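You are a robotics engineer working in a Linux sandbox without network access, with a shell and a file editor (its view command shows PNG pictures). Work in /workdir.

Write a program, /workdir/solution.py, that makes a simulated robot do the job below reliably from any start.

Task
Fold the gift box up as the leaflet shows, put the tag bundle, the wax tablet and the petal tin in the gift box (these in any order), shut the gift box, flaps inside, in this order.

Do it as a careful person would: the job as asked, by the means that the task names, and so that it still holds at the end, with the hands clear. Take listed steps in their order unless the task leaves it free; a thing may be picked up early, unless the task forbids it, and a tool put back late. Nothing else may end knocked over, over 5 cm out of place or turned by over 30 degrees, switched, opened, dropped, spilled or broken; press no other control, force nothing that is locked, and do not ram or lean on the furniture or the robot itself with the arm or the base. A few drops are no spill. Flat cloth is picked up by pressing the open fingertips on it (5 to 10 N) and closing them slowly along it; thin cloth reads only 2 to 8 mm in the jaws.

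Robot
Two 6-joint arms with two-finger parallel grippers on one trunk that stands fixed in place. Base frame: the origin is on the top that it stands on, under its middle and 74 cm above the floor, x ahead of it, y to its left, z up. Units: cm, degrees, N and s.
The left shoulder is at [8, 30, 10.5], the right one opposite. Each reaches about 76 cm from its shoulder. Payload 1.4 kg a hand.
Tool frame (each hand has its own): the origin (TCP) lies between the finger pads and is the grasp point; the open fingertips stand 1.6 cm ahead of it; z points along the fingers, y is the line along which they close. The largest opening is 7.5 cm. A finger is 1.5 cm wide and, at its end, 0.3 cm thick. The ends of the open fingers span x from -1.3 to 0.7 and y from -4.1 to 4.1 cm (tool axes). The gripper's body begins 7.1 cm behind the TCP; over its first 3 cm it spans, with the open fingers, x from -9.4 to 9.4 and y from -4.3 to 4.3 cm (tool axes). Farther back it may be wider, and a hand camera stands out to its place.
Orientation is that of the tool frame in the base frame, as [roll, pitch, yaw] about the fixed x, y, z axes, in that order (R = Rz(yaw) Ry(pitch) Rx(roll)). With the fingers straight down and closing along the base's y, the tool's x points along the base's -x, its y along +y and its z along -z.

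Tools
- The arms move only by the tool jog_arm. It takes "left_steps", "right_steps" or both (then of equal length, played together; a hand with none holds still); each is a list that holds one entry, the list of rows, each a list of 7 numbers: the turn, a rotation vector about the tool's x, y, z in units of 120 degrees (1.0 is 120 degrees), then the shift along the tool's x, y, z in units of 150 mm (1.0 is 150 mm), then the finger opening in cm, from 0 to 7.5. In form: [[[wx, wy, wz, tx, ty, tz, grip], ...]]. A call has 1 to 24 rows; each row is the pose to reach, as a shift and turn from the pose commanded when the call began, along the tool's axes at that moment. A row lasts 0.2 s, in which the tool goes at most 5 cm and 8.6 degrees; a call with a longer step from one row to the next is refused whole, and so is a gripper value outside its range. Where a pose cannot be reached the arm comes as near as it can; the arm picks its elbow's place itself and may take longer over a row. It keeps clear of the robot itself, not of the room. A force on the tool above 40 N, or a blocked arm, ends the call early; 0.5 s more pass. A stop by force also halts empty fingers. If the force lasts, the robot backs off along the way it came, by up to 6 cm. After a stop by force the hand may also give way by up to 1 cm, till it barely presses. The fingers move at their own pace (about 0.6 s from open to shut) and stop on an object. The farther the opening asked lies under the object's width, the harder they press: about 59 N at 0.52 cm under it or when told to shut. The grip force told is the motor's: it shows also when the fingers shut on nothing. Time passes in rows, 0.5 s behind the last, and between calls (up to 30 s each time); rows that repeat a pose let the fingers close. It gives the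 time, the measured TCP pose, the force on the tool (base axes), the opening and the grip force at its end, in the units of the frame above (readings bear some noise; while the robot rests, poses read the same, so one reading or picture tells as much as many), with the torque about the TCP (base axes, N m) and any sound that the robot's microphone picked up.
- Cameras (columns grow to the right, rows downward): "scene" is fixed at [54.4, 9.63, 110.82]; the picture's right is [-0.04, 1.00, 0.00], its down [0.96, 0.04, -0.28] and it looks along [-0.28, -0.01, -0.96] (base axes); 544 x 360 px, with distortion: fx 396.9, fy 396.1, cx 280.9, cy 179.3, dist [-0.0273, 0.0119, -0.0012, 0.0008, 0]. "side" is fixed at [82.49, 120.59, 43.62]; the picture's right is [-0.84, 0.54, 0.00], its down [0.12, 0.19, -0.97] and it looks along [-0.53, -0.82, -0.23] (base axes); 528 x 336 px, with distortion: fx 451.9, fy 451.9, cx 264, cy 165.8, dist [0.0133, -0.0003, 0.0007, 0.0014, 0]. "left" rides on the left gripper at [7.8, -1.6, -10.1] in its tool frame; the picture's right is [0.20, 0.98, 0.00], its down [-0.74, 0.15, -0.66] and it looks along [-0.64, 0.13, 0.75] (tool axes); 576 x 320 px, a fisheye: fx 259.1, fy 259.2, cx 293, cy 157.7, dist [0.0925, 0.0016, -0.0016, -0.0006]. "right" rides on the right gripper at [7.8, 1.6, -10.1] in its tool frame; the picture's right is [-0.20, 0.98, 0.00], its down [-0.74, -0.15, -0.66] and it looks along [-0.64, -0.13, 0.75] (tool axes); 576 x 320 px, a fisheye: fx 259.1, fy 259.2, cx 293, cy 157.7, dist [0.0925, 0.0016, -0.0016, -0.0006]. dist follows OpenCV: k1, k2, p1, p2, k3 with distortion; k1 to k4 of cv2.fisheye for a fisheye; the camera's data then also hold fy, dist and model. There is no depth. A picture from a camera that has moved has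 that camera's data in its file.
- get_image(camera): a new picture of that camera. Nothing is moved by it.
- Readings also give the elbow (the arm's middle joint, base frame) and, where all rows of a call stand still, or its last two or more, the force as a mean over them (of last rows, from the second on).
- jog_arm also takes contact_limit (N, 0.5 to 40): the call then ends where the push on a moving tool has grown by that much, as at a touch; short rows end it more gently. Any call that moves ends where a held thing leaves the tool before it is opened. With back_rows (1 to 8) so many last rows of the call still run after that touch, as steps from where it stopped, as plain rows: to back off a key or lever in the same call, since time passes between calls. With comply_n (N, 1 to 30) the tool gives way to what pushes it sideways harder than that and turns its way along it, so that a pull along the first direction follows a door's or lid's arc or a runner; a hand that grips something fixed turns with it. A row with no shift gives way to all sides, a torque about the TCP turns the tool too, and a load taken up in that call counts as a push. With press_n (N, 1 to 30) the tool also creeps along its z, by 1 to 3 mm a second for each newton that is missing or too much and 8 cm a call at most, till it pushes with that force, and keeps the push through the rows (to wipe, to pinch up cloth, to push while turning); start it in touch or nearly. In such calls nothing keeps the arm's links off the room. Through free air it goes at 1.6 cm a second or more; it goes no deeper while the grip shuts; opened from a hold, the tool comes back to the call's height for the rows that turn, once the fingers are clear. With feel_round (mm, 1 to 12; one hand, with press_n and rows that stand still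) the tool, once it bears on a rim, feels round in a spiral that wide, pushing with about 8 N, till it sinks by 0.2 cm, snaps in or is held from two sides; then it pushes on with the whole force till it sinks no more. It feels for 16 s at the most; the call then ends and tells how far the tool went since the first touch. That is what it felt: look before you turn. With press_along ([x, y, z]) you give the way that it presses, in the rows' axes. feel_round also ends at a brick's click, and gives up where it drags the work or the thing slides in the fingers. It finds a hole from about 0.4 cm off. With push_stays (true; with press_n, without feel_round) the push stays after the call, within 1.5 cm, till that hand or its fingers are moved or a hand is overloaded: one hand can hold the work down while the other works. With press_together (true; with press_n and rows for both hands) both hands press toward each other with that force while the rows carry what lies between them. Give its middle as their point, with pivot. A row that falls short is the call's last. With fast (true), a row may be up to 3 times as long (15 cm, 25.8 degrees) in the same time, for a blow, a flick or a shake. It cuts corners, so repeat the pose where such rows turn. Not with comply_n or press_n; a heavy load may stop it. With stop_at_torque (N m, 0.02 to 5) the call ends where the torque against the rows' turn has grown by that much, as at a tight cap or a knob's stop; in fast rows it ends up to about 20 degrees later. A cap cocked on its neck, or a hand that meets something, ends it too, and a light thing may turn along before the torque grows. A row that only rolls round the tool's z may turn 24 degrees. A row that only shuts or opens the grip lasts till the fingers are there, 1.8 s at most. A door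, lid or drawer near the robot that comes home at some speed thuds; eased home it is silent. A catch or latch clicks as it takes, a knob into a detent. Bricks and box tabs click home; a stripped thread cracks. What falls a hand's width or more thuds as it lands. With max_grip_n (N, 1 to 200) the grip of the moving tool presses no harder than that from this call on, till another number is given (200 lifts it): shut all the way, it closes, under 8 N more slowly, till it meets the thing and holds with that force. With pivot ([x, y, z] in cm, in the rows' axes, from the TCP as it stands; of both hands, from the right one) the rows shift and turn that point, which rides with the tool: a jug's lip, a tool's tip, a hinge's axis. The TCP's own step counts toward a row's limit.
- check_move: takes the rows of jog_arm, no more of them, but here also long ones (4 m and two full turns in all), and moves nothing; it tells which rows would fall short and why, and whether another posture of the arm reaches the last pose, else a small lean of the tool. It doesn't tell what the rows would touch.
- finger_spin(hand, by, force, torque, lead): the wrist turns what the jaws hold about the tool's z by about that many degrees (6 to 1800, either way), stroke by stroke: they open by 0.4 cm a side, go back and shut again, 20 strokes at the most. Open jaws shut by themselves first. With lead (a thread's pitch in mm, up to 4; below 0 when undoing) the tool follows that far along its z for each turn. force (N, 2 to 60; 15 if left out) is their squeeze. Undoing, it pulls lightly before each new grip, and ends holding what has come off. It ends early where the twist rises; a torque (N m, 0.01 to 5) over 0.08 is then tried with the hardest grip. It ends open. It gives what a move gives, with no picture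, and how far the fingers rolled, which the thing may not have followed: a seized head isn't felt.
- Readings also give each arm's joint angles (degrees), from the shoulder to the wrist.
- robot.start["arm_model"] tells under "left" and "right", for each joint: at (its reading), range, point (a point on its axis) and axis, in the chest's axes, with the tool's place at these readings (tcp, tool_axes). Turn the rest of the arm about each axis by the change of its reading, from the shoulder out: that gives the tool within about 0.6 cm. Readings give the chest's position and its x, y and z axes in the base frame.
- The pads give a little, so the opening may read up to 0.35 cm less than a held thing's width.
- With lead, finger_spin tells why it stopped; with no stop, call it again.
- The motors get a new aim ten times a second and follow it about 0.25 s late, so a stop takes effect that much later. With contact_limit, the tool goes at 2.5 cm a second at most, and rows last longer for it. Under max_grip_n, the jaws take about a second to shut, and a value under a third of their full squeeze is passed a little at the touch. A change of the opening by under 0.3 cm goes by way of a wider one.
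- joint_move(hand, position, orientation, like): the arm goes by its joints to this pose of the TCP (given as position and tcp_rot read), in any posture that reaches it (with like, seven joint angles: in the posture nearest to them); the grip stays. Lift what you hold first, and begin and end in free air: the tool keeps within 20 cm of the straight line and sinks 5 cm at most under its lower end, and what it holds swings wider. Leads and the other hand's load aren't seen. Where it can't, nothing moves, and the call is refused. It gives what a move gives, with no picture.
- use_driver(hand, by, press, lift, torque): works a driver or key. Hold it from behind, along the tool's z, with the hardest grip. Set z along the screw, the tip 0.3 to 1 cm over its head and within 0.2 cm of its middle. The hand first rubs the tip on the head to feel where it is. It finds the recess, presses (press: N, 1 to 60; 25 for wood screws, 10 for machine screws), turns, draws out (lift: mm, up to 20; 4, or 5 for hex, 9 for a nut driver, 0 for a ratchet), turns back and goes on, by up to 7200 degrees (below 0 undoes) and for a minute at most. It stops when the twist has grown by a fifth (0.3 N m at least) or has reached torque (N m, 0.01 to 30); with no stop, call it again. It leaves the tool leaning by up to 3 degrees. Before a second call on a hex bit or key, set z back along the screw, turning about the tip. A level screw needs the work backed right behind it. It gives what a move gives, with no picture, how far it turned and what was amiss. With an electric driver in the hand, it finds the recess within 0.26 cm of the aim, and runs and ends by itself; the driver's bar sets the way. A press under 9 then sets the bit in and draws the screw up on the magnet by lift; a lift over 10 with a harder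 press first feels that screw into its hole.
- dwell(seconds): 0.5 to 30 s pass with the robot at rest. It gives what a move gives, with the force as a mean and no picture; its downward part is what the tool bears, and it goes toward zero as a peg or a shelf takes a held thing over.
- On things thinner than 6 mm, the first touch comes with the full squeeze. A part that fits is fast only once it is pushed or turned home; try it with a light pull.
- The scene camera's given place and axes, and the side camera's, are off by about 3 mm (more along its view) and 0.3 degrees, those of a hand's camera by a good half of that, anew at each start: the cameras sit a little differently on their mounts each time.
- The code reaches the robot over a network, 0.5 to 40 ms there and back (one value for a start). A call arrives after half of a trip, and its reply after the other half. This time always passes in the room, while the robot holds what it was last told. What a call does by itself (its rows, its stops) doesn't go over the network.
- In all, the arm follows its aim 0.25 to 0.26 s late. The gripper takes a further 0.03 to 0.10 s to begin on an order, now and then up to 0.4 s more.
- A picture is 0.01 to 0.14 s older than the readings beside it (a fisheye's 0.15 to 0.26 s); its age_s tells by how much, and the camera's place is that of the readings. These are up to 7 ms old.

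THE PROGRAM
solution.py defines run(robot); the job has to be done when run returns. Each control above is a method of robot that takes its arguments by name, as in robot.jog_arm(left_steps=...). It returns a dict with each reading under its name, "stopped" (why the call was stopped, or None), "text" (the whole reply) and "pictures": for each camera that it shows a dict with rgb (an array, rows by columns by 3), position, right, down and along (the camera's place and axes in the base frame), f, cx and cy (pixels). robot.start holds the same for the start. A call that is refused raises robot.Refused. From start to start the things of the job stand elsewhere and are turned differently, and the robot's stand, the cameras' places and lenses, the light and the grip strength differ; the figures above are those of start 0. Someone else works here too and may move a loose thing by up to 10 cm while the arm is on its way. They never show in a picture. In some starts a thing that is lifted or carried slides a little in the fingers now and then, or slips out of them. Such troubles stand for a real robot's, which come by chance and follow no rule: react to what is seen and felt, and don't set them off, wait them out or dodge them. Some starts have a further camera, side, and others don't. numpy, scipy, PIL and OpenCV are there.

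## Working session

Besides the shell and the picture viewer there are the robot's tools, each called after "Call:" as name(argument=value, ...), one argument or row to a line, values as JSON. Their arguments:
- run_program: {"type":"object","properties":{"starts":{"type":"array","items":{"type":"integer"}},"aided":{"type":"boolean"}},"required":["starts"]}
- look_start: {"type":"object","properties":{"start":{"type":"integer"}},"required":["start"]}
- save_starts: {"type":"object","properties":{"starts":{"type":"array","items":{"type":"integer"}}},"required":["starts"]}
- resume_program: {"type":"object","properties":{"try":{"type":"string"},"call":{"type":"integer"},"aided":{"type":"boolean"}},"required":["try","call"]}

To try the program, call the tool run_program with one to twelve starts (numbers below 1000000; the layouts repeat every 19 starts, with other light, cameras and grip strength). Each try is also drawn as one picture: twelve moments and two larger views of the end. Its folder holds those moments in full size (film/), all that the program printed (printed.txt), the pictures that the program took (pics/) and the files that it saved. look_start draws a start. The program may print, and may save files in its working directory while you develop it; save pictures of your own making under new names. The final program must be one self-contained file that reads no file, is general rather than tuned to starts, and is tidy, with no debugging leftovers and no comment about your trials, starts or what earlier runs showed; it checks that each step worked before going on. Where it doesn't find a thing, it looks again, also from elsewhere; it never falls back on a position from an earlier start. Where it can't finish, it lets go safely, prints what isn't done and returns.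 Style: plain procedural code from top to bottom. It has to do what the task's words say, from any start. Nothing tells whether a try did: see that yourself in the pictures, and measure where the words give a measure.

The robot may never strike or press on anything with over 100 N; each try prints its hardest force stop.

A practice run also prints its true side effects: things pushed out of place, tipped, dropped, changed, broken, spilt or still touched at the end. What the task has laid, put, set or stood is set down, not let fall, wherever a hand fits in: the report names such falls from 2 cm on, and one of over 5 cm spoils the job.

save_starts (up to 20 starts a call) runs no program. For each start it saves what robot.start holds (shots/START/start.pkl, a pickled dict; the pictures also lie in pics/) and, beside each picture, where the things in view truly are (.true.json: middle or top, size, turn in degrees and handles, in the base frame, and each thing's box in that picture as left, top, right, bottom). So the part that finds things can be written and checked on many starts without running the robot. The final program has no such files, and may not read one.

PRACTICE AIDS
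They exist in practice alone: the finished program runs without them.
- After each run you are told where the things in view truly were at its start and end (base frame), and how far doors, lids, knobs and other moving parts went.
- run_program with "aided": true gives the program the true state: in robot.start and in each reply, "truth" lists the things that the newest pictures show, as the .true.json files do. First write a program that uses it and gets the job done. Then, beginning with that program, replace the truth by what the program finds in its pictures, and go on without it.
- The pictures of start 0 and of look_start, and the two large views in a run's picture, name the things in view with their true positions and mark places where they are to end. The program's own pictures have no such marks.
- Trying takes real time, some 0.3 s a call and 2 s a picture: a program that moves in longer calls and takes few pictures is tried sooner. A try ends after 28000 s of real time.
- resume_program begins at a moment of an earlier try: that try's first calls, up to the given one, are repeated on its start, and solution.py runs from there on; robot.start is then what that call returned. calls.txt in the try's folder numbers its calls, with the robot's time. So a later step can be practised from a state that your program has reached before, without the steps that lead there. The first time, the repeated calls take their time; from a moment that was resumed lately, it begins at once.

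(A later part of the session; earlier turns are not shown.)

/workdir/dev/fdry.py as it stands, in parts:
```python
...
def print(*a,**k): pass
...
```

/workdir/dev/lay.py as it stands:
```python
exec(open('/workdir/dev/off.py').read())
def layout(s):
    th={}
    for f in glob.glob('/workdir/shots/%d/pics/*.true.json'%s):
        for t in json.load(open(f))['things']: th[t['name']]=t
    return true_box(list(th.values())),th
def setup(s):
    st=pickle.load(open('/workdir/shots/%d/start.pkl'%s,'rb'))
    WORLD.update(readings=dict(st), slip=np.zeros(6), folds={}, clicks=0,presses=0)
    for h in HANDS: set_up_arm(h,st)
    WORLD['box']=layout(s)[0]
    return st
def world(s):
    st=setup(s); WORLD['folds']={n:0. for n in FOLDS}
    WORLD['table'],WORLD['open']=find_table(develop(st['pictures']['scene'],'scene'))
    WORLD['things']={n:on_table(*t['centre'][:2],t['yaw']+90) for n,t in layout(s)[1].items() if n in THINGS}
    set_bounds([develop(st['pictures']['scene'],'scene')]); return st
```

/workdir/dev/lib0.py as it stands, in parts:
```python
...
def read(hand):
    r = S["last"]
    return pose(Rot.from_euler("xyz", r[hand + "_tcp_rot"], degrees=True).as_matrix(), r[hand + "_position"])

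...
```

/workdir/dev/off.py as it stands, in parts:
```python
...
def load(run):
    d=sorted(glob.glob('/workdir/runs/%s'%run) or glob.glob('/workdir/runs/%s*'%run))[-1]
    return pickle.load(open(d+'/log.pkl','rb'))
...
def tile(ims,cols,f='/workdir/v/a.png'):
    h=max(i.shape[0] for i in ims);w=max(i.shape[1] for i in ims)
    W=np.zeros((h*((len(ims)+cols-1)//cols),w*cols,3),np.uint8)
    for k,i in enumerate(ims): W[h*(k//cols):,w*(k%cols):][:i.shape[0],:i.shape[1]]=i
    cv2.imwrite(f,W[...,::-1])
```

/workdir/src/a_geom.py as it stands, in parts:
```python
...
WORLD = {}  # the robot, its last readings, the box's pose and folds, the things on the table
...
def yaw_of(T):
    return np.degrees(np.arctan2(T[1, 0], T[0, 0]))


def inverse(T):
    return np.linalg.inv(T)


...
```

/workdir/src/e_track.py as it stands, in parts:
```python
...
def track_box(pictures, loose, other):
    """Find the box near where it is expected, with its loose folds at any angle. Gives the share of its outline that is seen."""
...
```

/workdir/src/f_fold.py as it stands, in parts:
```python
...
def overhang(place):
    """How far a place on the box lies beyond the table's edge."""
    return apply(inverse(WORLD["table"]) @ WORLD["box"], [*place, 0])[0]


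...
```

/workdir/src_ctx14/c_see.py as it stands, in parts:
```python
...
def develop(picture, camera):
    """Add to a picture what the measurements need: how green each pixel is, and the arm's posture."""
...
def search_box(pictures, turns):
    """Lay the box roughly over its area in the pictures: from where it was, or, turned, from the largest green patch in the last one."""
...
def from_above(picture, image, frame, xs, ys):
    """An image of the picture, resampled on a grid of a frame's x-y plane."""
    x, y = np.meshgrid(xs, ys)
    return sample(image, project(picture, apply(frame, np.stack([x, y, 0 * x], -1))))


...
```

```bash
cd /workdir; cp -r src src_ctx15; cp solution.py dev/solution_078.py; ls runs/078_start121; sed -n '60,130p' runs/078_start121/calls.txt | cut -c1-260 | grep -v get_image | head -50; sed -n 1,135p src/f_fold.py
```

```text
calls.txt
film
film.png
pics
printed.txt
solution.py
61 155.4 s jog_arm
62 158.0 s jog_arm
63 158.9 s jog_arm
64 160.1 s jog_arm
65 162.7 s jog_arm
66 163.7 s jog_arm
67 164.8 s jog_arm
68 167.4 s jog_arm
71 172.2 s jog_arm
72 175.4 s jog_arm
74 183.8 s jog_arm
75 184.7 s jog_arm
76 188.1 s jog_arm
80 194.2 s jog_arm
81 196.8 s jog_arm
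82 197.7 s jog_arm
83 198.9 s jog_arm
84 201.4 s jog_arm
85 202.4 s jog_arm
86 203.5 s jog_arm
87 206.2 s jog_arm
90 211.1 s jog_arm
91 214.4 s jog_arm
93 223.1 s jog_arm
94 224.0 s jog_arm
95 227.2 s jog_arm
99 233.3 s jog_arm
100 235.3 s jog_arm
101 236.2 s jog_arm
102 237.4 s jog_arm
103 239.9 s jog_arm
104 240.9 s jog_arm
105 242.0 s jog_arm
106 244.6 s jog_arm
109 249.7 s jog_arm
110 252.9 s jog_arm
112 260.2 s jog_arm
113 263.6 s jog_arm
117 269.5 s jog_arm
118 272.2 s jog_arm
119 273.1 s jog_arm
120 274.3 s jog_arm
121 276.8 s jog_arm
122 277.8 s jog_arm
123 278.9 s jog_arm
124 281.5 s jog_arm
127 284.9 s jog_arm
128 288.3 s jog_arm


# ---------------------------------------------------------------- ways to fold
# Each of the ways_to_... yields alternatives: for the working hand and then the other, a list of (cost, path) options.

FRONT_WALL = ["inner", "top", "front", ("front ear", 1), ("front ear", -1)]


def at_box(R, place, grip=0.0, push=(0, 0, 0), step=2.0, point=TIP, **more):
    """A stop given in the box's frame."""
    return stop(WORLD["box"] @ placed(R, place, point), grip, WORLD["box"][:3, :3] @ push, step, **more)


def beside(point, shift, grip=None, **more):
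    """A stop without push, shifted along the box's axes from another."""
    T = shifted(WORLD["box"][:3, :3] @ shift) @ point["pose"]
    return stop(T, point["grip"] if grip is None else grip, **more)


def nearest_first(place):
    """The hands in the order of their distance from a place."""
    return sorted(HANDS, key=lambda hand: np.linalg.norm((place - ARM[hand]["points"][0])[:2]))


def across(s, lean, pitch=0.0):
    """The fingers down and closing along the box's x, the camera toward side s, leaning to that side and pitched forward."""
    return turn([0, 1, 0], pitch) @ facing(heading(-90 * s, 90 - lean), heading(90 * s))


def leanings(hand, place, dips=(75, 62, 50)):
    """Orientations in the box's frame round the one that comes naturally to a hand at that place."""
    away = np.asarray(place, float)[:2] - apply(inverse(WORLD["box"]), ARM[hand]["points"][0])[:2]
    azimuth = np.degrees(np.arctan2(away[1], away[0]))
    return [facing(heading(azimuth + swerve, dip), heading(azimuth + swerve, dip + 90)) @ turn(UP, roll)
            for dip in dips for swerve in (-80, -40, 0, 40, 80) for roll in (-110, -80, -45, 0, 45, 80, 110)]


def rest_stop(hand, swung=0, posture=(-15, 0, -5, 0, 0)):
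    """Where a hand waits, raised and swung inward by so many degrees."""
    return stop(true_pose(hand, ARM[hand]["home"] + [swung, *posture]), ARM[hand]["grip"])


def resting(hand):
    return [(0, [rest_stop(hand)]), (0.4, [rest_stop(hand, -20)])]


def overhang(place):
    """How far a place on the box lies beyond the table's edge."""
    return apply(inverse(WORLD["table"]) @ WORLD["box"], [*place, 0])[0]


def stands_safely():
    return is_tray() and max(map(overhang, PANELS["floor"][3])) < 3.5


def holding(hand, places, folds):
    """Options for pressing the card on the table with the shut fingertips while the box goes through folds."""
    flat = ["floor", "back", "lid"] if WORLD["folds"]["back"] < 10 else ["floor"]
    now, later = box_shape(touched=flat), swept(folds, flat)
    for place in places:
        if overhang(place) < -0.8:
            for R in leanings(hand, place):
                yield 0.0, [at_box(R, [*place, 7], shape=now), at_box(R, [*place, CARD + 0.1], step=1.0, shape=now),
                            at_box(R, [*place, CARD], push=-22 * UP, shape=later)]


def stages(*folds):
    """The box's folds in small steps through the given changes."""
    marks = list(itertools.accumulate(folds, lambda done, more: {**done, **more}, initial=WORLD["folds"]))[1:]
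    steps = marks[:1]
    for a, b in zip(marks, marks[1:]):
        count = 1 + int(sum(abs(b[name] - a[name]) for name in b) / 21)
        steps += [{name: a[name] * (1 - t) + b[name] * t for name in b} for t in np.linspace(0, 1, count + 1)[1:]]
    return steps


def on_the_way(goal, count):
    """Poses of the box from where it stands to a goal."""
    return [WORLD["box"] @ nudge(between(WORLD["box"], goal) * t) for t in np.linspace(0, 1, count + 1)]


def ways_to_drag(goal):
    """Both hands press on the flat blank and slide it; they go a little farther, since the fingertips creep on it."""
    options = {hand: [] for hand in HANDS}
    shape = box_shape(touched=[name for name, T in panel_poses(WORLD["folds"]).items() if T[2, 2] > 0.98])
    for hand, (x, y) in itertools.product(HANDS, ((-1, 7.5), (-4.5, 7.5), (-2, 3.5), (-15, 7.5))):
        place = [x, y * SIDE[hand], CARD]
        tips = [apply(box, place) for box in on_the_way(goal, 3)]
        tips[-1] += 0.05 * (tips[-1] - tips[0])
        push = 4 * unit(tips[-1] - tips[0]) - 10 * UP
        for R in leanings(hand, place, (85, 74, 62)):
            poses = [placed(WORLD["box"][:3, :3] @ R, tip, TIP) for tip in tips]
            path = [stop(poses[0], 0, step=1.0, shape=shape), stop(poses[0], 0, push * UP, rest=0)]
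            path += [stop(T, 0, push, 0.7, insist=np.array([6, 6, 0])) for T in poses[1:] + 3 * poses[-1:]]
            path += [stop(poses[-1], 0, push * UP), stop(poses[-1], 0)]
            cost = (7.5 - y - x) / 12 + 6 * (1 + R[2, 2]) + max(0, -R[2, 0])
            options[hand].append((cost, [beside(path[0], 5 * UP), *path, beside(path[-1], 5 * UP)]))
    yield options


def ways_to_raise_side(s):
    """A fingertip goes under the side where it overhangs the table, and bends it up and well over."""
    folds = stages({}, {("side", s): 140})
    arc = [(FLANK + 3.2 * heading(angle)[0], CARD / 2 + 3.2 * heading(angle)[1], inward, down, 0.5) for angle, inward, down in
           ((0, 0, -1), (30, 1, -2), (60, 2, -1.5), (90, 3, 0), (115, 3, 1.5), (135, 3, 4), (142, 5, 7), (110, 0, 0), (80, 0, 0))]
    way = [(15, 6, 0, 0, 2), (15, 1.6, 0, 0, 1.5), (15, -2.8, 0, 0, 1.5), (12.3, -2.8, 0, 0, 1), *arc, (11.5, 3.3, 0, 0, 1), (11.5, 7, 0, 0, 2)]
    for hand in (NEAR[s], NEAR[-s]) if overhang((3.0, 14 * s)) > 0 else ():
        options = []
        for swerve, dip in itertools.product((-40, -20, 0, 20, 40), (35, 45, 52)):
            R = facing(heading((swerve - 90) * s, dip), heading(180))
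            path = [at_box(R, [4.4 + min(z, 0) * R[0, 2] / R[2, 2], y * s, z], 0, [0, -inward * s, -down], step) for y, z, inward, down, step in way]
            for point in path[4:9]:
                point.update(insist=4)
            path[10].update(rest=1, wait=30)
            options.append((abs(swerve) / 40 + abs(dip - 45) / 25, path))
        yield {hand: options, OTHER[hand]: holding(OTHER[hand], [(-1, -4 * s), (-4, -4 * s)], folds)}


def twisting(name, marks, grips, seconds):
    """Options for gripping a panel and carrying it through the folds of `marks`, holding the last but one for some seconds.
    A grip is a cost, a place on the flat blank and the fingers' heading there."""
    folds, peak = stages(*marks), len(stages(*marks[:-1])) - 1
    poses = [WORLD["box"] @ panel_poses(each)[name] for each in folds]
    shapes = [box_shape(each, [name]) for each in folds]
    options, back, card = [], shifted([0, 0, -4.5]), (0.08, 0.6)
    now, shape = WORLD["box"] @ panel_poses(WORLD["folds"])[name], box_shape()
    for (cost, place, azimuth), flip in itertools.product(grips, (90, -90)):
        grip = placed(facing(heading(azimuth), heading(azimuth + flip)), [*place, CARD / 2], TIP)
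        held = [stop(T @ grip, 0.0, step=1.0, shape=shape) for T, shape in zip(poses, shapes)]
        entry = placed(held[0]["pose"][:3, :3], apply(now @ grip, TIP), TIP)
        before = [stop(entry @ back, 4.0, shape=shape), stop(entry, 4.0, step=1.0, shape=shape, rest=1)]
        after = [dict(held[-1], grip=2.0, rest=1), dict(held[-1], pose=held[-1]["pose"] @ back, grip=2.0)]
        held[0].update(rest=2, width=card)
        held[peak].update(rest=2, width=card, wait=seconds)
        held[-1].update(rest=0)
```

View /workdir/runs/078_start118/film.png

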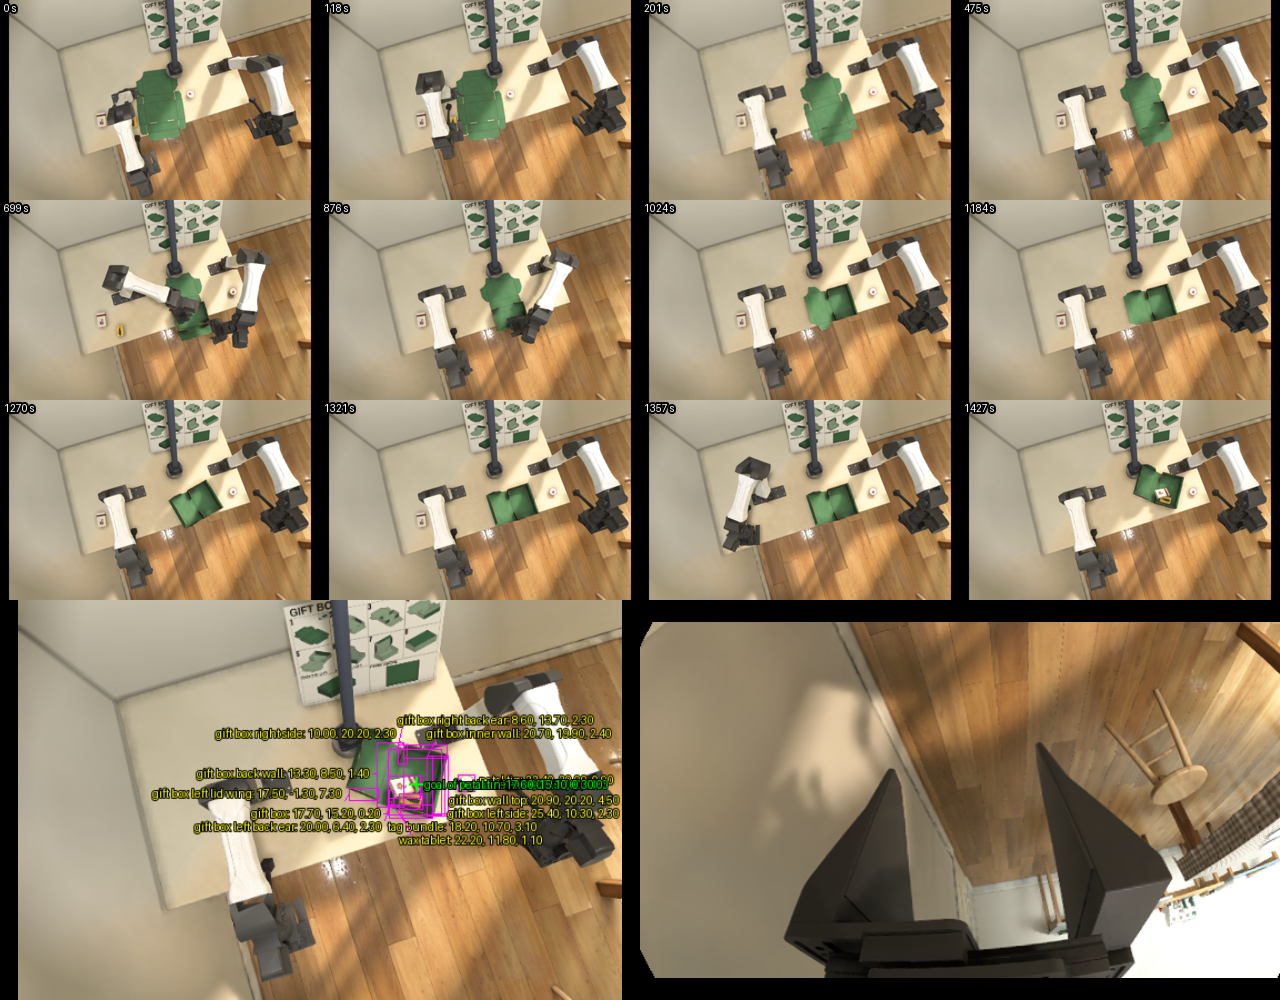

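```bash
cd /workdir; tail -34 runs/078_start118/calls.txt | tr '\n' ';'; ls runs/078_start118/pics | grep png | tail -14; cat runs/078_start118/pics/$(ls runs/078_start118/pics | grep json | tail -1) | head -c 1200; echo; ls runs/078_start121/pics | grep png | tail -28 | tr '\n' ' '
cat > dev/mont.py <<'E'
import sys,cv2,numpy as np
fs=sys.argv[2:]; n=int(sys.argv[1]); ims=[]
for f in fs:
    im=cv2.resize(cv2.imread(f),(544,330)); cv2.putText(im,f.split('/')[-1],(5,18),0,0.6,(0,0,255),2); ims.append(im)
while len(ims)%n: ims.append(0*ims[0])
cv2.imwrite('/workdir/v/a.png',np.vstack([np.hstack(ims[i:i+n]) for i in range(0,len(ims),n)]))
E
python3 dev/mont.py 3 $(ls runs/078_start118/pics/*.png | tail -9)
```

```text
453 1348.2 s get_image;454 1351.2 s jog_arm;455 1351.2 s get_image;456 1356.5 s jog_arm;457 1356.5 s get_image;458 1356.5 s get_image;459 1361.0 s jog_arm;460 1363.1 s jog_arm;461 1368.4 s jog_arm;462 1372.3 s jog_arm;463 1375.1 s jog_arm;464 1376.2 s jog_arm;465 1378.3 s jog_arm;466 1378.4 s get_image;467 1382.7 s jog_arm;468 1382.8 s get_image;469 1390.4 s jog_arm;470 1393.7 s jog_arm;471 1393.8 s get_image;472 1393.8 s get_image;473 1397.4 s jog_arm;474 1399.6 s jog_arm;475 1404.9 s jog_arm;476 1410.2 s jog_arm;477 1413.4 s jog_arm;478 1415.7 s jog_arm;479 1416.6 s jog_arm;480 1417.5 s jog_arm;481 1418.7 s jog_arm;482 1420.6 s jog_arm;483 1420.6 s get_image;484 1422.0 s jog_arm;485 1426.5 s jog_arm;486 1426.6 s get_image;476_left.png
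478_scene.png
480_right.png
481_scene.png
488_right.png
490_scene.png
492_right.png
493_scene.png
501_right.png
503_scene.png
506_right.png
507_scene.png
518_right.png
521_scene.png
{"position": [31.67, -15.73, 109.62], "right": [0.3054, 0.9522, 0.0], "down": [0.9393, -0.3012, -0.1642], "along": [-0.1564, 0.0502, -0.9864], "f": 342.6, "cx": 280.9, "cy": 179.3, "fy": 341.9, "dist": [-0.0273, 0.0119, -0.0012, 0.0008, 0], "model": "radial", "age_s": 0.045}
053_scene.png 064_left.png 065_right.png 068_scene.png 072_left.png 073_right.png 074_scene.png 085_left.png 086_right.png 089_scene.png 094_left.png 095_right.png 096_scene.png 106_left.png 107_right.png 111_scene.png 116_left.png 117_right.png 118_scene.png 128_left.png 129_right.png 133_scene.png 136_left.png 137_right.png 138_scene.png 148_left.png 149_right.png 152_scene.png 
```

View /workdir/v/a.png

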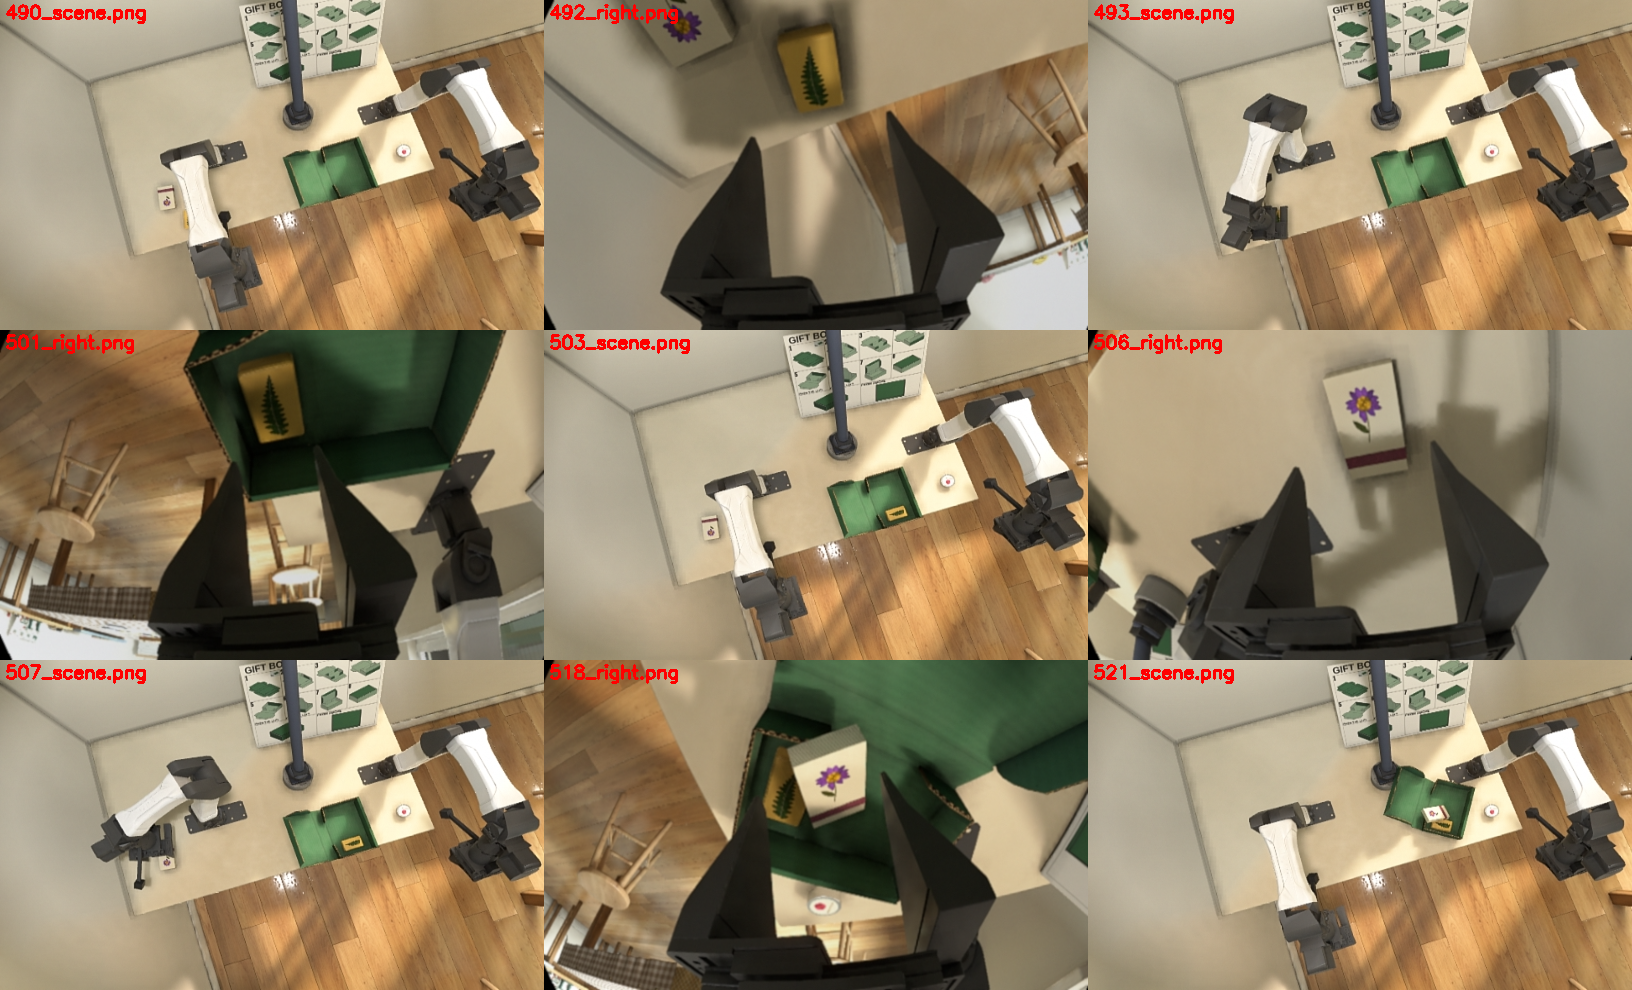

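```bash
cd /workdir; sed -n 292,375p src/f_fold.py; grep -n -A48 "^def find_table" src/*.py | cut -d- -f3- 
```

```text
def ways_to_turn_flap():
    """A hand grips the flap by its edge and turns it over while it lowers the lid."""
    back, lid = WORLD["folds"]["back"], WORLD["folds"]["lid"]
    for share, hand in itertools.product((0.75, 0.5, 0.25), nearest_first(apply(WORLD["box"], [-18, 0, 0]))):
        marks = [{"flap": max(20, WORLD["folds"]["flap"])}, {"flap": 126, "back": back * share, "lid": lid * share},
                 {"flap": 72, "back": back * 0.9, "lid": lid}]
        grips = [(abs(slant) / 100 + abs(y) / 20 + 1.5 - 2 * share, (-23.2, y), slant) for slant in range(-45, 46, 15) for y in (-4, 0, 4)]
        yield {hand: twisting("flap", marks, grips, 8), OTHER[hand]: holding(OTHER[hand], floor_places(3) + floor_places(-3), stages(*marks))}


# Shutting, row by row. The hand on the lid: the back wall's and the lid's angle, its opening, its push ahead and down.
# The hand in front: its place ahead and up, its push back and down. Last, what is done at that stop.
PLOUGHING = [(50, 0, 0, 0.5, 0, 6.6, 2.7, 0.5, 0, {"rest": 0}),
             (65, 1, 0, 1, 1, 6.6, 2.7, 1, 0, {"insist": 2}),
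             (78, 2, 0.8, 2, 1.5, 6.6, 2.7, 1.5, 0, {"insist": 2}),
             (90, 4, 1.6, 3, 2, 6.6, 2.7, 2.5, 0, {"insist": 3}),
             (90, 14, 2.4, 4.5, 2.5, 6.6, 2.7, 4, 0, {"insist": 4}),
             (90, 28, 3.2, 4.5, 3.5, 6.6, 2.7, 4, 0, {"insist": 5}),
             (90, 45, 4.2, 4.5, 4, 6.6, 2.7, 4, 0, {"insist": 5}),
             (90, 55, 5.5, 4.5, 4, 6.6, 2.7, 4, 0, {"insist": 5}),
             (90, 60, 6.8, 4, 4, 6.6, 2.7, 4, 0, {"insist": 5}),
             (90, 60, 6.8, 0.5, 4, 6.6, 2.7, 0, 0, {}),
             (90, 60, 6.6, 0.5, 4, 9, 3.5, 0, 0, {}),
             (90, 60, 6.6, 0.5, 4, 9, 9, 0, 0, {"insist": 3})]
TUCKING = [(90, 60, 6.6, 0.5, 4, 8.5, 6.3, 0, 0, {"insist": 3}),
           (90, 60, 6.6, 0.5, 4, 6.6, 6.3, 0, 0, {"insist": 3}),
           (90, 60, 6.6, 1.5, 4, 5.4, 6.2, 3, 0, {"insist": 3}),
           (90, 62, 6.6, 3, 5, 4.4, 5.8, 5, 0, {"insist": 3}),
           (90, 68, 6.6, 3, 7, 4.5, 4.8, 5, 1, {"insist": 3}),
           (90, 76, 6.6, 3, 12, 4.6, 4.7, 5, 1, {"insist": 3}),
           (90, 84, 6.6, 3, 17, 4.8, 4.7, 4, 1, {"insist": 3}),
           (90, 88, 6.6, 3, 19, 5.0, 4.8, 3, 0, {"insist": 3}),
           (90, 88, 6.6, 3, 7, 5.0, 4.8, 3, 0, {}),
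           (90, 88, 6.6, 0.5, 6, 7.5, 5.5, 0, 0, {}),
           (90, 88, 6.6, 0.5, 5, 9, 9, 0, 0, {"rest": 2})]
LIFTING = [(90, 56, 6.6, 0.5, 0, 9, 9, 0, 0, {"rest": 2})]
PRESSING = [(90, 92, 6.6, 0.5, 12, 9, 9, 0, 0, {"rest": 1, "wait": 30}),
            (90, 92, 6.6, 0, 0, 9, 9, 0, 0, {}),
            (84, 75, 7.5, 0, 0, 9, 9, 0, 0, {})]


def on_lid(stance, back, lid, along, off, grip=0.0, push=(0, 0, 0), **more):
    R = across(*stance, -np.interp(back + lid, [45, 80, 150, 180], [52, 33, 33, 13]))
    spot = apply(panel_poses({"back": back, "lid": lid})["lid"], [-10.55 - along, 0, -off])
    return at_box(R, spot, grip, push, 0.8, TIP + [0, np.sign(R[0, 1]) * (grip / 2 + 0.15), 0], stance=stance, **more)


def lid_path(stance, rows, bent=0.0):
    """One fingertip ploughs the lid over till the other stands behind the back wall.
    A lid that is soft from being bent is pushed near its crease, so that the back wall rises first."""
    return [on_lid(stance, back, max(lid, min(60, bent + lid / 4)), np.interp(lid, [28, 60], [np.interp(bent, [8, 30], [6, 1.5]), 6]), 0,
                   grip, [ahead, 0, -down], **more) for back, lid, grip, ahead, down, *_, more in rows]


def in_front(stance, x, z, back=0.0, down=0.0):
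    return at_box(across(*stance, 22), [x, 0, z], 0, [-back, 0, -down], 1.0, stance=stance)


def front_path(stance, rows):
    return [in_front(stance, *row[5:9]) for row in rows]


def ways_to_shut():
    """One hand brings the lid over, while the other backs the front wall, tucks the flap in and presses the lid home."""
    back, lid = WORLD["folds"]["back"], WORLD["folds"]["lid"]
    rows = [(max(back, first), *row) for first, *row in PLOUGHING] + TUCKING + PRESSING
    behind, ahead = [], []
    for stance in itertools.product((1, -1), (0, 15, 30)):
        path = [on_lid(stance, back, lid, along, off) for along, off in ((13, 3.5), (12, 3.5), (11, 3.3), (8, 1.5))] + lid_path(stance, rows, lid)
        path[0].update(shape=box_shape())
        behind.append((stance[1] / 40, path))
        ahead.append((stance[1] / 40, [in_front(stance, x, z) for x, z in ((9, 8), (8, 2.7), (6.6, 2.7), (6.6, 2.7))] + front_path(stance, rows)))
    for hand in nearest_first(apply(WORLD["box"], [-18, 0, 0])) if stands_safely() else ():
        yield {hand: behind, OTHER[hand]: ahead}


def clear_heights(way, points):
    """How high a thing must be carried at each pose of a way to pass over the points near it."""
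    beyond = np.maximum(0, cdist([T[:2, 3] for T in way], points[:, :2]) - 8.5)
    return (points[:, 2] + 1 - 0.7 * beyond).max(1)


def ways_to_put(name, goals):
src/c_see.py:337:def find_table(picture):
    """The table's front edge as a frame whose x points off the table, and whether floor is seen beyond each of its sides."""
    grid = np.arange(-80, 80.01, 0.25)
    colour = from_above(picture, picture["smooth"], np.eye(4), grid, grid)
    card = from_above(picture, picture["green"], np.eye(4), grid, grid) > 0.2
    tint = (colour[..., 0] - colour[..., 2]) / (colour[..., 0] + colour[..., 2] + 10)
    around = (cv2.dilate(np.uint8(card), np.ones((41, 41))) > 0) & ~card
    usable = cv2.erode(~card * from_above(picture, picture["clear"], np.eye(4), grid, grid), np.ones((3, 3)))
    unlike = np.clip((tint - np.median(tint[around])) / 0.16, 0, 1)
    maps = np.float32(np.dstack([usable * unlike, usable * (1 - unlike)]))

    def turned(yaw):
        return cv2.warpAffine(maps, cv2.getRotationMatrix2D((len(grid) // 2,) * 2, float(yaw), 1), maps.shape[:2])

    def edge_at(yaw, width):
        floor, top = np.moveaxis(turned(yaw), 2, 0)
        steps = (top[:, :-2 * width] * floor[:, 2 * width:] - floor[:, :-2 * width] * top[:, 2 * width:]).sum(0)
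        steps[grid[width:-width] < max(15, heading(yaw) @ WORLD["box"][:3, 3] - 5)] = 0
        return steps.max(), yaw, grid[width + steps.argmax()]

    yaw = max(edge_at(yaw_of(WORLD["box"]) + change, 5) for change in range(-60, 61, 2))[1]
    _, yaw, distance = max(edge_at(yaw + change, 2) for change in np.arange(-2.5, 2.6, 0.25))
    floor = turned(yaw)[:, (grid > distance - 45) & (grid < distance - 3), 0] > 0.8
    is_open = {s: floor[s * grid > 25].sum() / 16 > 180 for s in (1, -1)}
    distance -= 2.5 * max(0, heading(yaw) @ picture["position"] - distance) / picture["position"][2]
    return on_table(*distance * heading(yaw)[:2], yaw), is_open


def find_wall(pictures, s):
    """How far to side s of the table's frame the dark seam between the table and a wall lies, or None if the scene shows none."""
    xs, ys, shares = np.arange(-55, -3, 0.5), s * np.arange(35, 110, 0.5), []
    for picture in (picture for picture in pictures if picture["camera"] == "scene"):
        light, clear = (from_above(picture, image, WORLD["table"], xs, ys) for image in (np.log(picture["smooth"].sum(2) + 24), picture["clear"]))
        dark = np.minimum(light[:-10], light[10:]) - light[5:-5]
        shares.append((np.clip(dark / 0.06, -1, 1) * cv2.erode(clear, np.ones((11, 11)))[5:-5]).mean(1))
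    shares = np.max(shares, 0)
    return abs(ys[5 + shares.argmax()]) if shares.max() > 0.33 else None
```

```bash
cd /workdir; sed -n 375,427p src/f_fold.py; ls runs/078_start121/pics | head -8; ls shots | tr '\n' ' '; cat dev/off.py | head -30; ls dev | tr '\n' ' '; python3 dev/mont.py 3 runs/078_start121/pics/{072_left,073_right,074_scene,085_left,086_right,089_scene}.png
```

```text
def ways_to_put(name, goals):
    """A hand grips a thing across its width, carries it round its own base, no higher than it must, and sets it down at one of the goals."""
    start, (length, width, _), shape = WORLD["things"][name], THINGS[name], box_shape(touched=["floor"])
    for hand, ceiling in itertools.product(nearest_first(start[:3, 3]), (5.3, 15)):
        base, options = complex(*ARM[hand]["points"][0][:2]), []

        def polar(T):
            away = complex(*T[:2, 3]) - base
            return np.array([abs(away), np.angle(away, deg=True), (yaw_of(T) - np.angle(away, deg=True)) % 360])

        for (cost, goal), flip, end, lean in itertools.product(goals, range(0, 360, 180 if length > width else 45), (0, 180), (0, 15, -12, 30, -24, 45)):
            first, last = start @ on_table(0, 0, flip), goal @ on_table(0, 0, end)
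            way = [on_table(base.real, base.imag, swung) @ on_table(radius, 0, rolled) for radius, swung, rolled in np.linspace(polar(first), polar(last), 9)]
            heights = np.clip(clear_heights(way, shape[1]), 2.6, ceiling)
            above = [shifted(height * UP) @ T for T, height in zip(way, heights)]
            R = facing(heading(180, 90 - lean), heading(0))
            grip = placed(R, [0, 0, 0.4 + 0.6 * abs(R[2, 2]) + 0.8 * abs(R[2, 0])], [-0.25, 0, 1.0])
            tight, gripped = width - 1.2, {"rest": 2, "width": (width - 0.6, width + 0.4)}
            path = [stop(shifted(6 * UP) @ first @ grip, WIDE, handled=[name], lifts=True), stop(first @ grip, min(WIDE, width + 2.5), step=1.0, rest=1),
                    dict(stop(first @ grip, tight, **gripped), rest=7), *(stop(T @ grip, tight, load=T) for T in above),
                    stop(shifted(0.8 * UP) @ last @ grip, tight, step=1.0), stop(last @ grip, tight, -2 * UP, 0.4, **gripped),
                    stop(last @ grip, width + 0.5, rest=2), stop(shifted(7 * UP) @ last @ grip, width + 0.5, step=1.0)]
            path[-5].update(gripped)
            cost += abs(lean) / 50 + np.abs(polar(first) - polar(last))[2] / 600 + max(0, heights.max() - 5.3) / 4
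            options.append((cost, [dict(point, shape=shape) for point in path]))
        yield {hand: options, OTHER[hand]: resting(OTHER[hand])}


def ways_to_spread():
    """The fingers go down between the two oblong things and open, which pushes them apart."""
    shape, options = box_shape(touched=["floor"]), []
    for end, lean in itertools.product((0, 180), (0, 15, -12, 30, -24)):
        R = turn(UP, end) @ facing(heading(180, 90 - lean), heading(0))
        options.append((abs(lean) / 50, [at_box(R, [-0.4, -0.5, z], grip, step=1.0, rest=1, shape=shape, handled=OBLONG)
                                         for z, grip in ((7, 2), (1, 2), (1, 4.3), (1, 5.5), (1, 4.5), (7, 4.5))]))
    for hand in nearest_first(WORLD["box"][:3, 3]):
        yield {hand: options, OTHER[hand]: resting(OTHER[hand])}


def ways_to_slide(name, goals):
    """The shut fingertips press lightly on a thing's middle, or else on its leading rim, and draw it along the table to one of the goals."""
    start, shape = WORLD["things"][name], box_shape()
    for hand in nearest_first(start[:3, 3]):
        options = []
        for (cost, goal), share, R in itertools.product(goals, (0, 1), leanings(hand, apply(inverse(WORLD["box"]), start[:3, 3]), (115, 100, 80, 60))):
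            way = unit((goal - start)[:3, 3])
            rim = max(apply(start, filling(name)[:, :3] + 0.9 * UP), key=lambda spot: spot @ way - abs(np.cross(spot - start[:3, 3], way)[2]) / 2)
            touch = placed(WORLD["box"][:3, :3] @ R, share * rim + (1 - share) * apply(start, THINGS[name][2] * UP) - 0.4 * way, TIP)
            drawn = [stop(T @ inverse(start) @ touch, 0, 2.5 * way - 7 * UP, 0.7, load=T) for T in np.linspace(start, goal, 4)[1:]]
            path = [stop(touch, 0, step=1.0), stop(touch, 0, -7 * UP, rest=0), *drawn, dict(drawn[-1], push=-7 * UP, rest=1), stop(drawn[-1]["pose"], 0)]
            options.append((cost + share, [dict(point, shape=shape) for point in [beside(path[0], 5 * UP, handled=[name]), *path, beside(path[-1], 5 * UP)]]))
        yield {hand: options, OTHER[hand]: resting(OTHER[hand])}
000_left.json
000_left.png
000_right.json
000_right.png
000_scene.json
000_scene.png
000_side.json
000_side.png
0 1 10 11 12 13 14 15 16 17 18 2 3 4 5 6 7 8 9 # offline helpers: exec the sources, load runs
import glob,pickle,json,os,sys
for f in ['a_geom','b_arm','c_see']+[os.path.basename(x)[:-3] for x in sorted(glob.glob('/workdir/src/[d-m]_*.py'))]+['dbg']:
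    exec(compile(open('/workdir/src/%s.py'%f).read(),f,'exec'))
def load(run):
    d=sorted(glob.glob('/workdir/runs/%s'%run) or glob.glob('/workdir/runs/%s*'%run))[-1]
    return pickle.load(open(d+'/log.pkl','rb'))
def replay(run):
    D=load(run); WORLD['readings']=dict(D['start'])
    for e in D['log']:
        WORLD['readings'].update(e['r']); ARM.update({h:{'slack':np.zeros(6),'failed':[],'stuck':np.zeros((0,6)),**a} for h,a in e['arm'].items()}); WORLD.update(e['world'])
        yield e
def tile(ims,cols,f='/workdir/v/a.png'):
    h=max(i.shape[0] for i in ims);w=max(i.shape[1] for i in ims)
    W=np.zeros((h*((len(ims)+cols-1)//cols),w*cols,3),np.uint8)
    for k,i in enumerate(ims): W[h*(k//cols):,w*(k%cols):][:i.shape[0],:i.shape[1]]=i
    cv2.imwrite(f,W[...,::-1])
aid.py all.py ba.py begin.py bk.py blk.py box.py cal.py cam.py chk.py d.sh data.py drags.py dry.py dryall.sh drysum.sh e.sh e1.py e10.py e11.py e12.py e13.py e14.py e15.py e16.py e17.py e18.py e19.py e2.py e20.py e3.py e4.py e5.py e6.py e7.py e8.py e9.py emap.py fdry.py fin.py final.sh fmap.py fwhy.py hold.py inb.py jumps.py lay.py lean.py lib0.py lid.py lk.py meet.py mk.sh mont.py off.py ov.py ovl.py pick.py raw.py relook.py res.py res2.py rl2.py rl3.py rw.py slot.py smap.py solution_078.py src_v1 src_v2 sub.py sum.sh sur.py t.py tab.py th.py tl.py top.py trk.py trkall.sh tt.py vw.py w.py wall.py wt.py wt2.py x21.py x31.py x53.py x54.py x55.py x56.py x57.py x58.py x60.py xs.py 
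```

View /workdir/v/a.png

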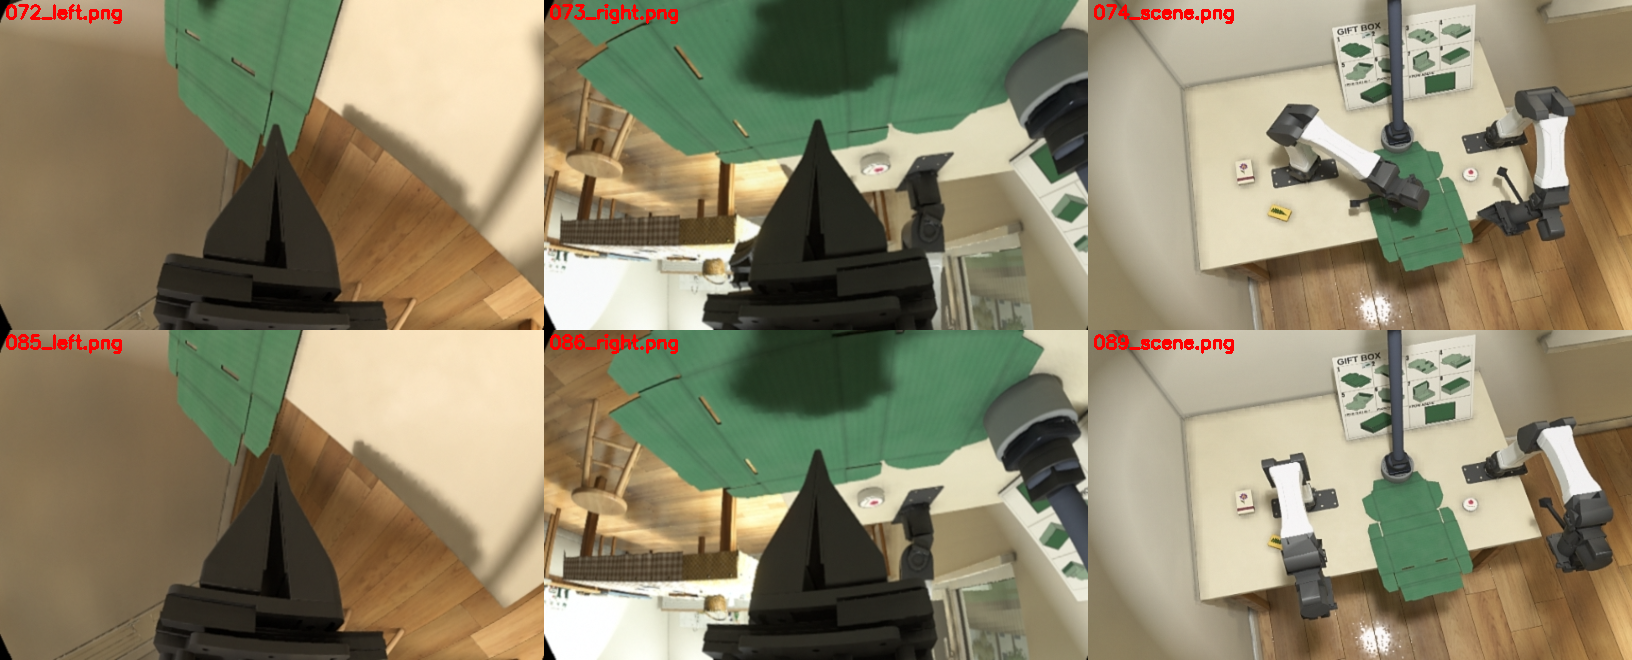

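Call:
save_starts(
  starts=[110,111,112,113,114,115,116,117,118,119,120,121],
)

```text
shots/110: start.pkl, pics/000_scene.true.json, pics/000_right.true.json, pics/000_left.true.json, pics/000_side.true.json
shots/111: start.pkl, pics/000_scene.true.json, pics/000_right.true.json, pics/000_left.true.json, pics/000_side.true.json
shots/112: start.pkl, pics/000_scene.true.json, pics/000_right.true.json, pics/000_left.true.json, pics/000_side.true.json
shots/113: start.pkl, pics/000_scene.true.json, pics/000_right.true.json, pics/000_left.true.json, pics/000_side.true.json
shots/114: start.pkl, pics/000_scene.true.json, pics/000_right.true.json, pics/000_left.true.json, pics/000_side.true.json
shots/115: start.pkl, pics/000_scene.true.json, pics/000_right.true.json, pics/000_left.true.json, pics/000_side.true.json
shots/116: start.pkl, pics/000_scene.true.json, pics/000_right.true.json, pics/000_left.true.json, pics/000_side.true.json
shots/117: start.pkl, pics/000_scene.true.json, pics/000_right.true.json, pics/000_left.true.json, pics/000_side.true.json
shots/118: start.pkl, pics/000_scene.true.json, pics/000_right.true.json, pics/000_left.true.json, pics/000_side.true.json
shots/119: start.pkl, pics/000_scene.true.json, pics/000_right.true.json, pics/000_left.true.json, pics/000_side.true.json
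shots/120: start.pkl, pics/000_scene.true.json, pics/000_right.true.json, pics/000_left.true.json, pics/000_side.true.json
shots/121: start.pkl, pics/000_scene.true.json, pics/000_right.true.json, pics/000_left.true.json, pics/000_side.true.json
```

```bash
cd /workdir; export OMP_NUM_THREADS=1; cat > dev/edge.py <<'E'
exec(open('/workdir/dev/lay.py').read())
def pic(f,cam):
    d=json.load(open(f[:-3]+'json')); d['rgb']=cv2.imread(f)[...,::-1].copy(); return develop(d,cam)
ims=[]
for s,name in ((121,'089'),(113,None),(119,None),(114,None)):
    st=world(s); T=WORLD['table']; print(s,'table',T[:2,3],np.hypot(*T[:2,3]),yaw_of(T))
    fs=sorted(glob.glob('runs/078_start%d/pics/*_scene.png'%s)); f=[x for x in fs if int(x.split('/')[-1][:3])>=(89 if s==121 else 100)][0]
    p=pic(f,'scene'); search_box([p],range(-180,180,15)); track_box([p],[],WORLD['folds']); B=inverse(T)@WORLD['box']; print(f,'box in table',B[:2,3],yaw_of(B),[overhang((3,14*k)) for k in (1,-1)])
    xs=np.arange(-10,10,0.1); ys=np.arange(-60,60,0.1)
    im=from_above(p,np.float32(cv2.imread(f)[...,::-1]),T,xs,ys).astype(np.uint8).transpose(1,0,2).copy()
    im[100,::4]=(255,0,0); ims.append(im)
tile(ims,1)
E
python3 dev/edge.py; sed -n 1,120p src/d_plan.py | grep -n -i "table" 
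```

```text
121 table [29.74 -0.09] 29.740155265432414 -0.16919172126077164
runs/078_start121/pics/089_scene.png box in table [-3.58  0.57] 2.8484975927679113 [np.float64(-1.2820663617993175), np.float64(0.10939879949309628)]
113 table [29.92 -0.22] 29.918737698554633 -0.41970801606128205
runs/078_start113/pics/111_scene.png box in table [-3.53 -0.02] 1.148216905815252 [np.float64(-0.8158461980854916), np.float64(-0.2547591211045859)]
119 table [30.88 -0.03] 30.882613868369397 -0.06446668073165007
runs/078_start119/pics/108_scene.png box in table [-2.53 -2.42] -5.346670471481651 [np.float64(1.7625470074536231), np.float64(-0.8465385665302398)]
114 table [36.75 -0.12] 36.74999999999999 -0.1820212132934157
runs/078_start114/pics/116_scene.png box in table [-1.96  0.25] -0.3336748661941343 [np.float64(1.1261199990167676), np.float64(0.9630566194624901)]
6:TABLE_DEPTH = 62
109:    """How much room a path leaves to each kind of obstacle, in units of what is just comfortable; the quick checks come first."""
114:    ahead, aside, height = np.moveaxis(apply(inverse(WORLD["table"]), balls[..., :3]), -1, 0)
115:    yield "table", (np.maximum(ahead, height) - balls[..., 3])[:, 4:HAND].min() / 0.7
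117:    yield "walls", (np.min([ahead + height / 2 - behind, ahead + TABLE_DEPTH, aside - right, left - aside], axis=0) - balls[..., 3]).min()
```

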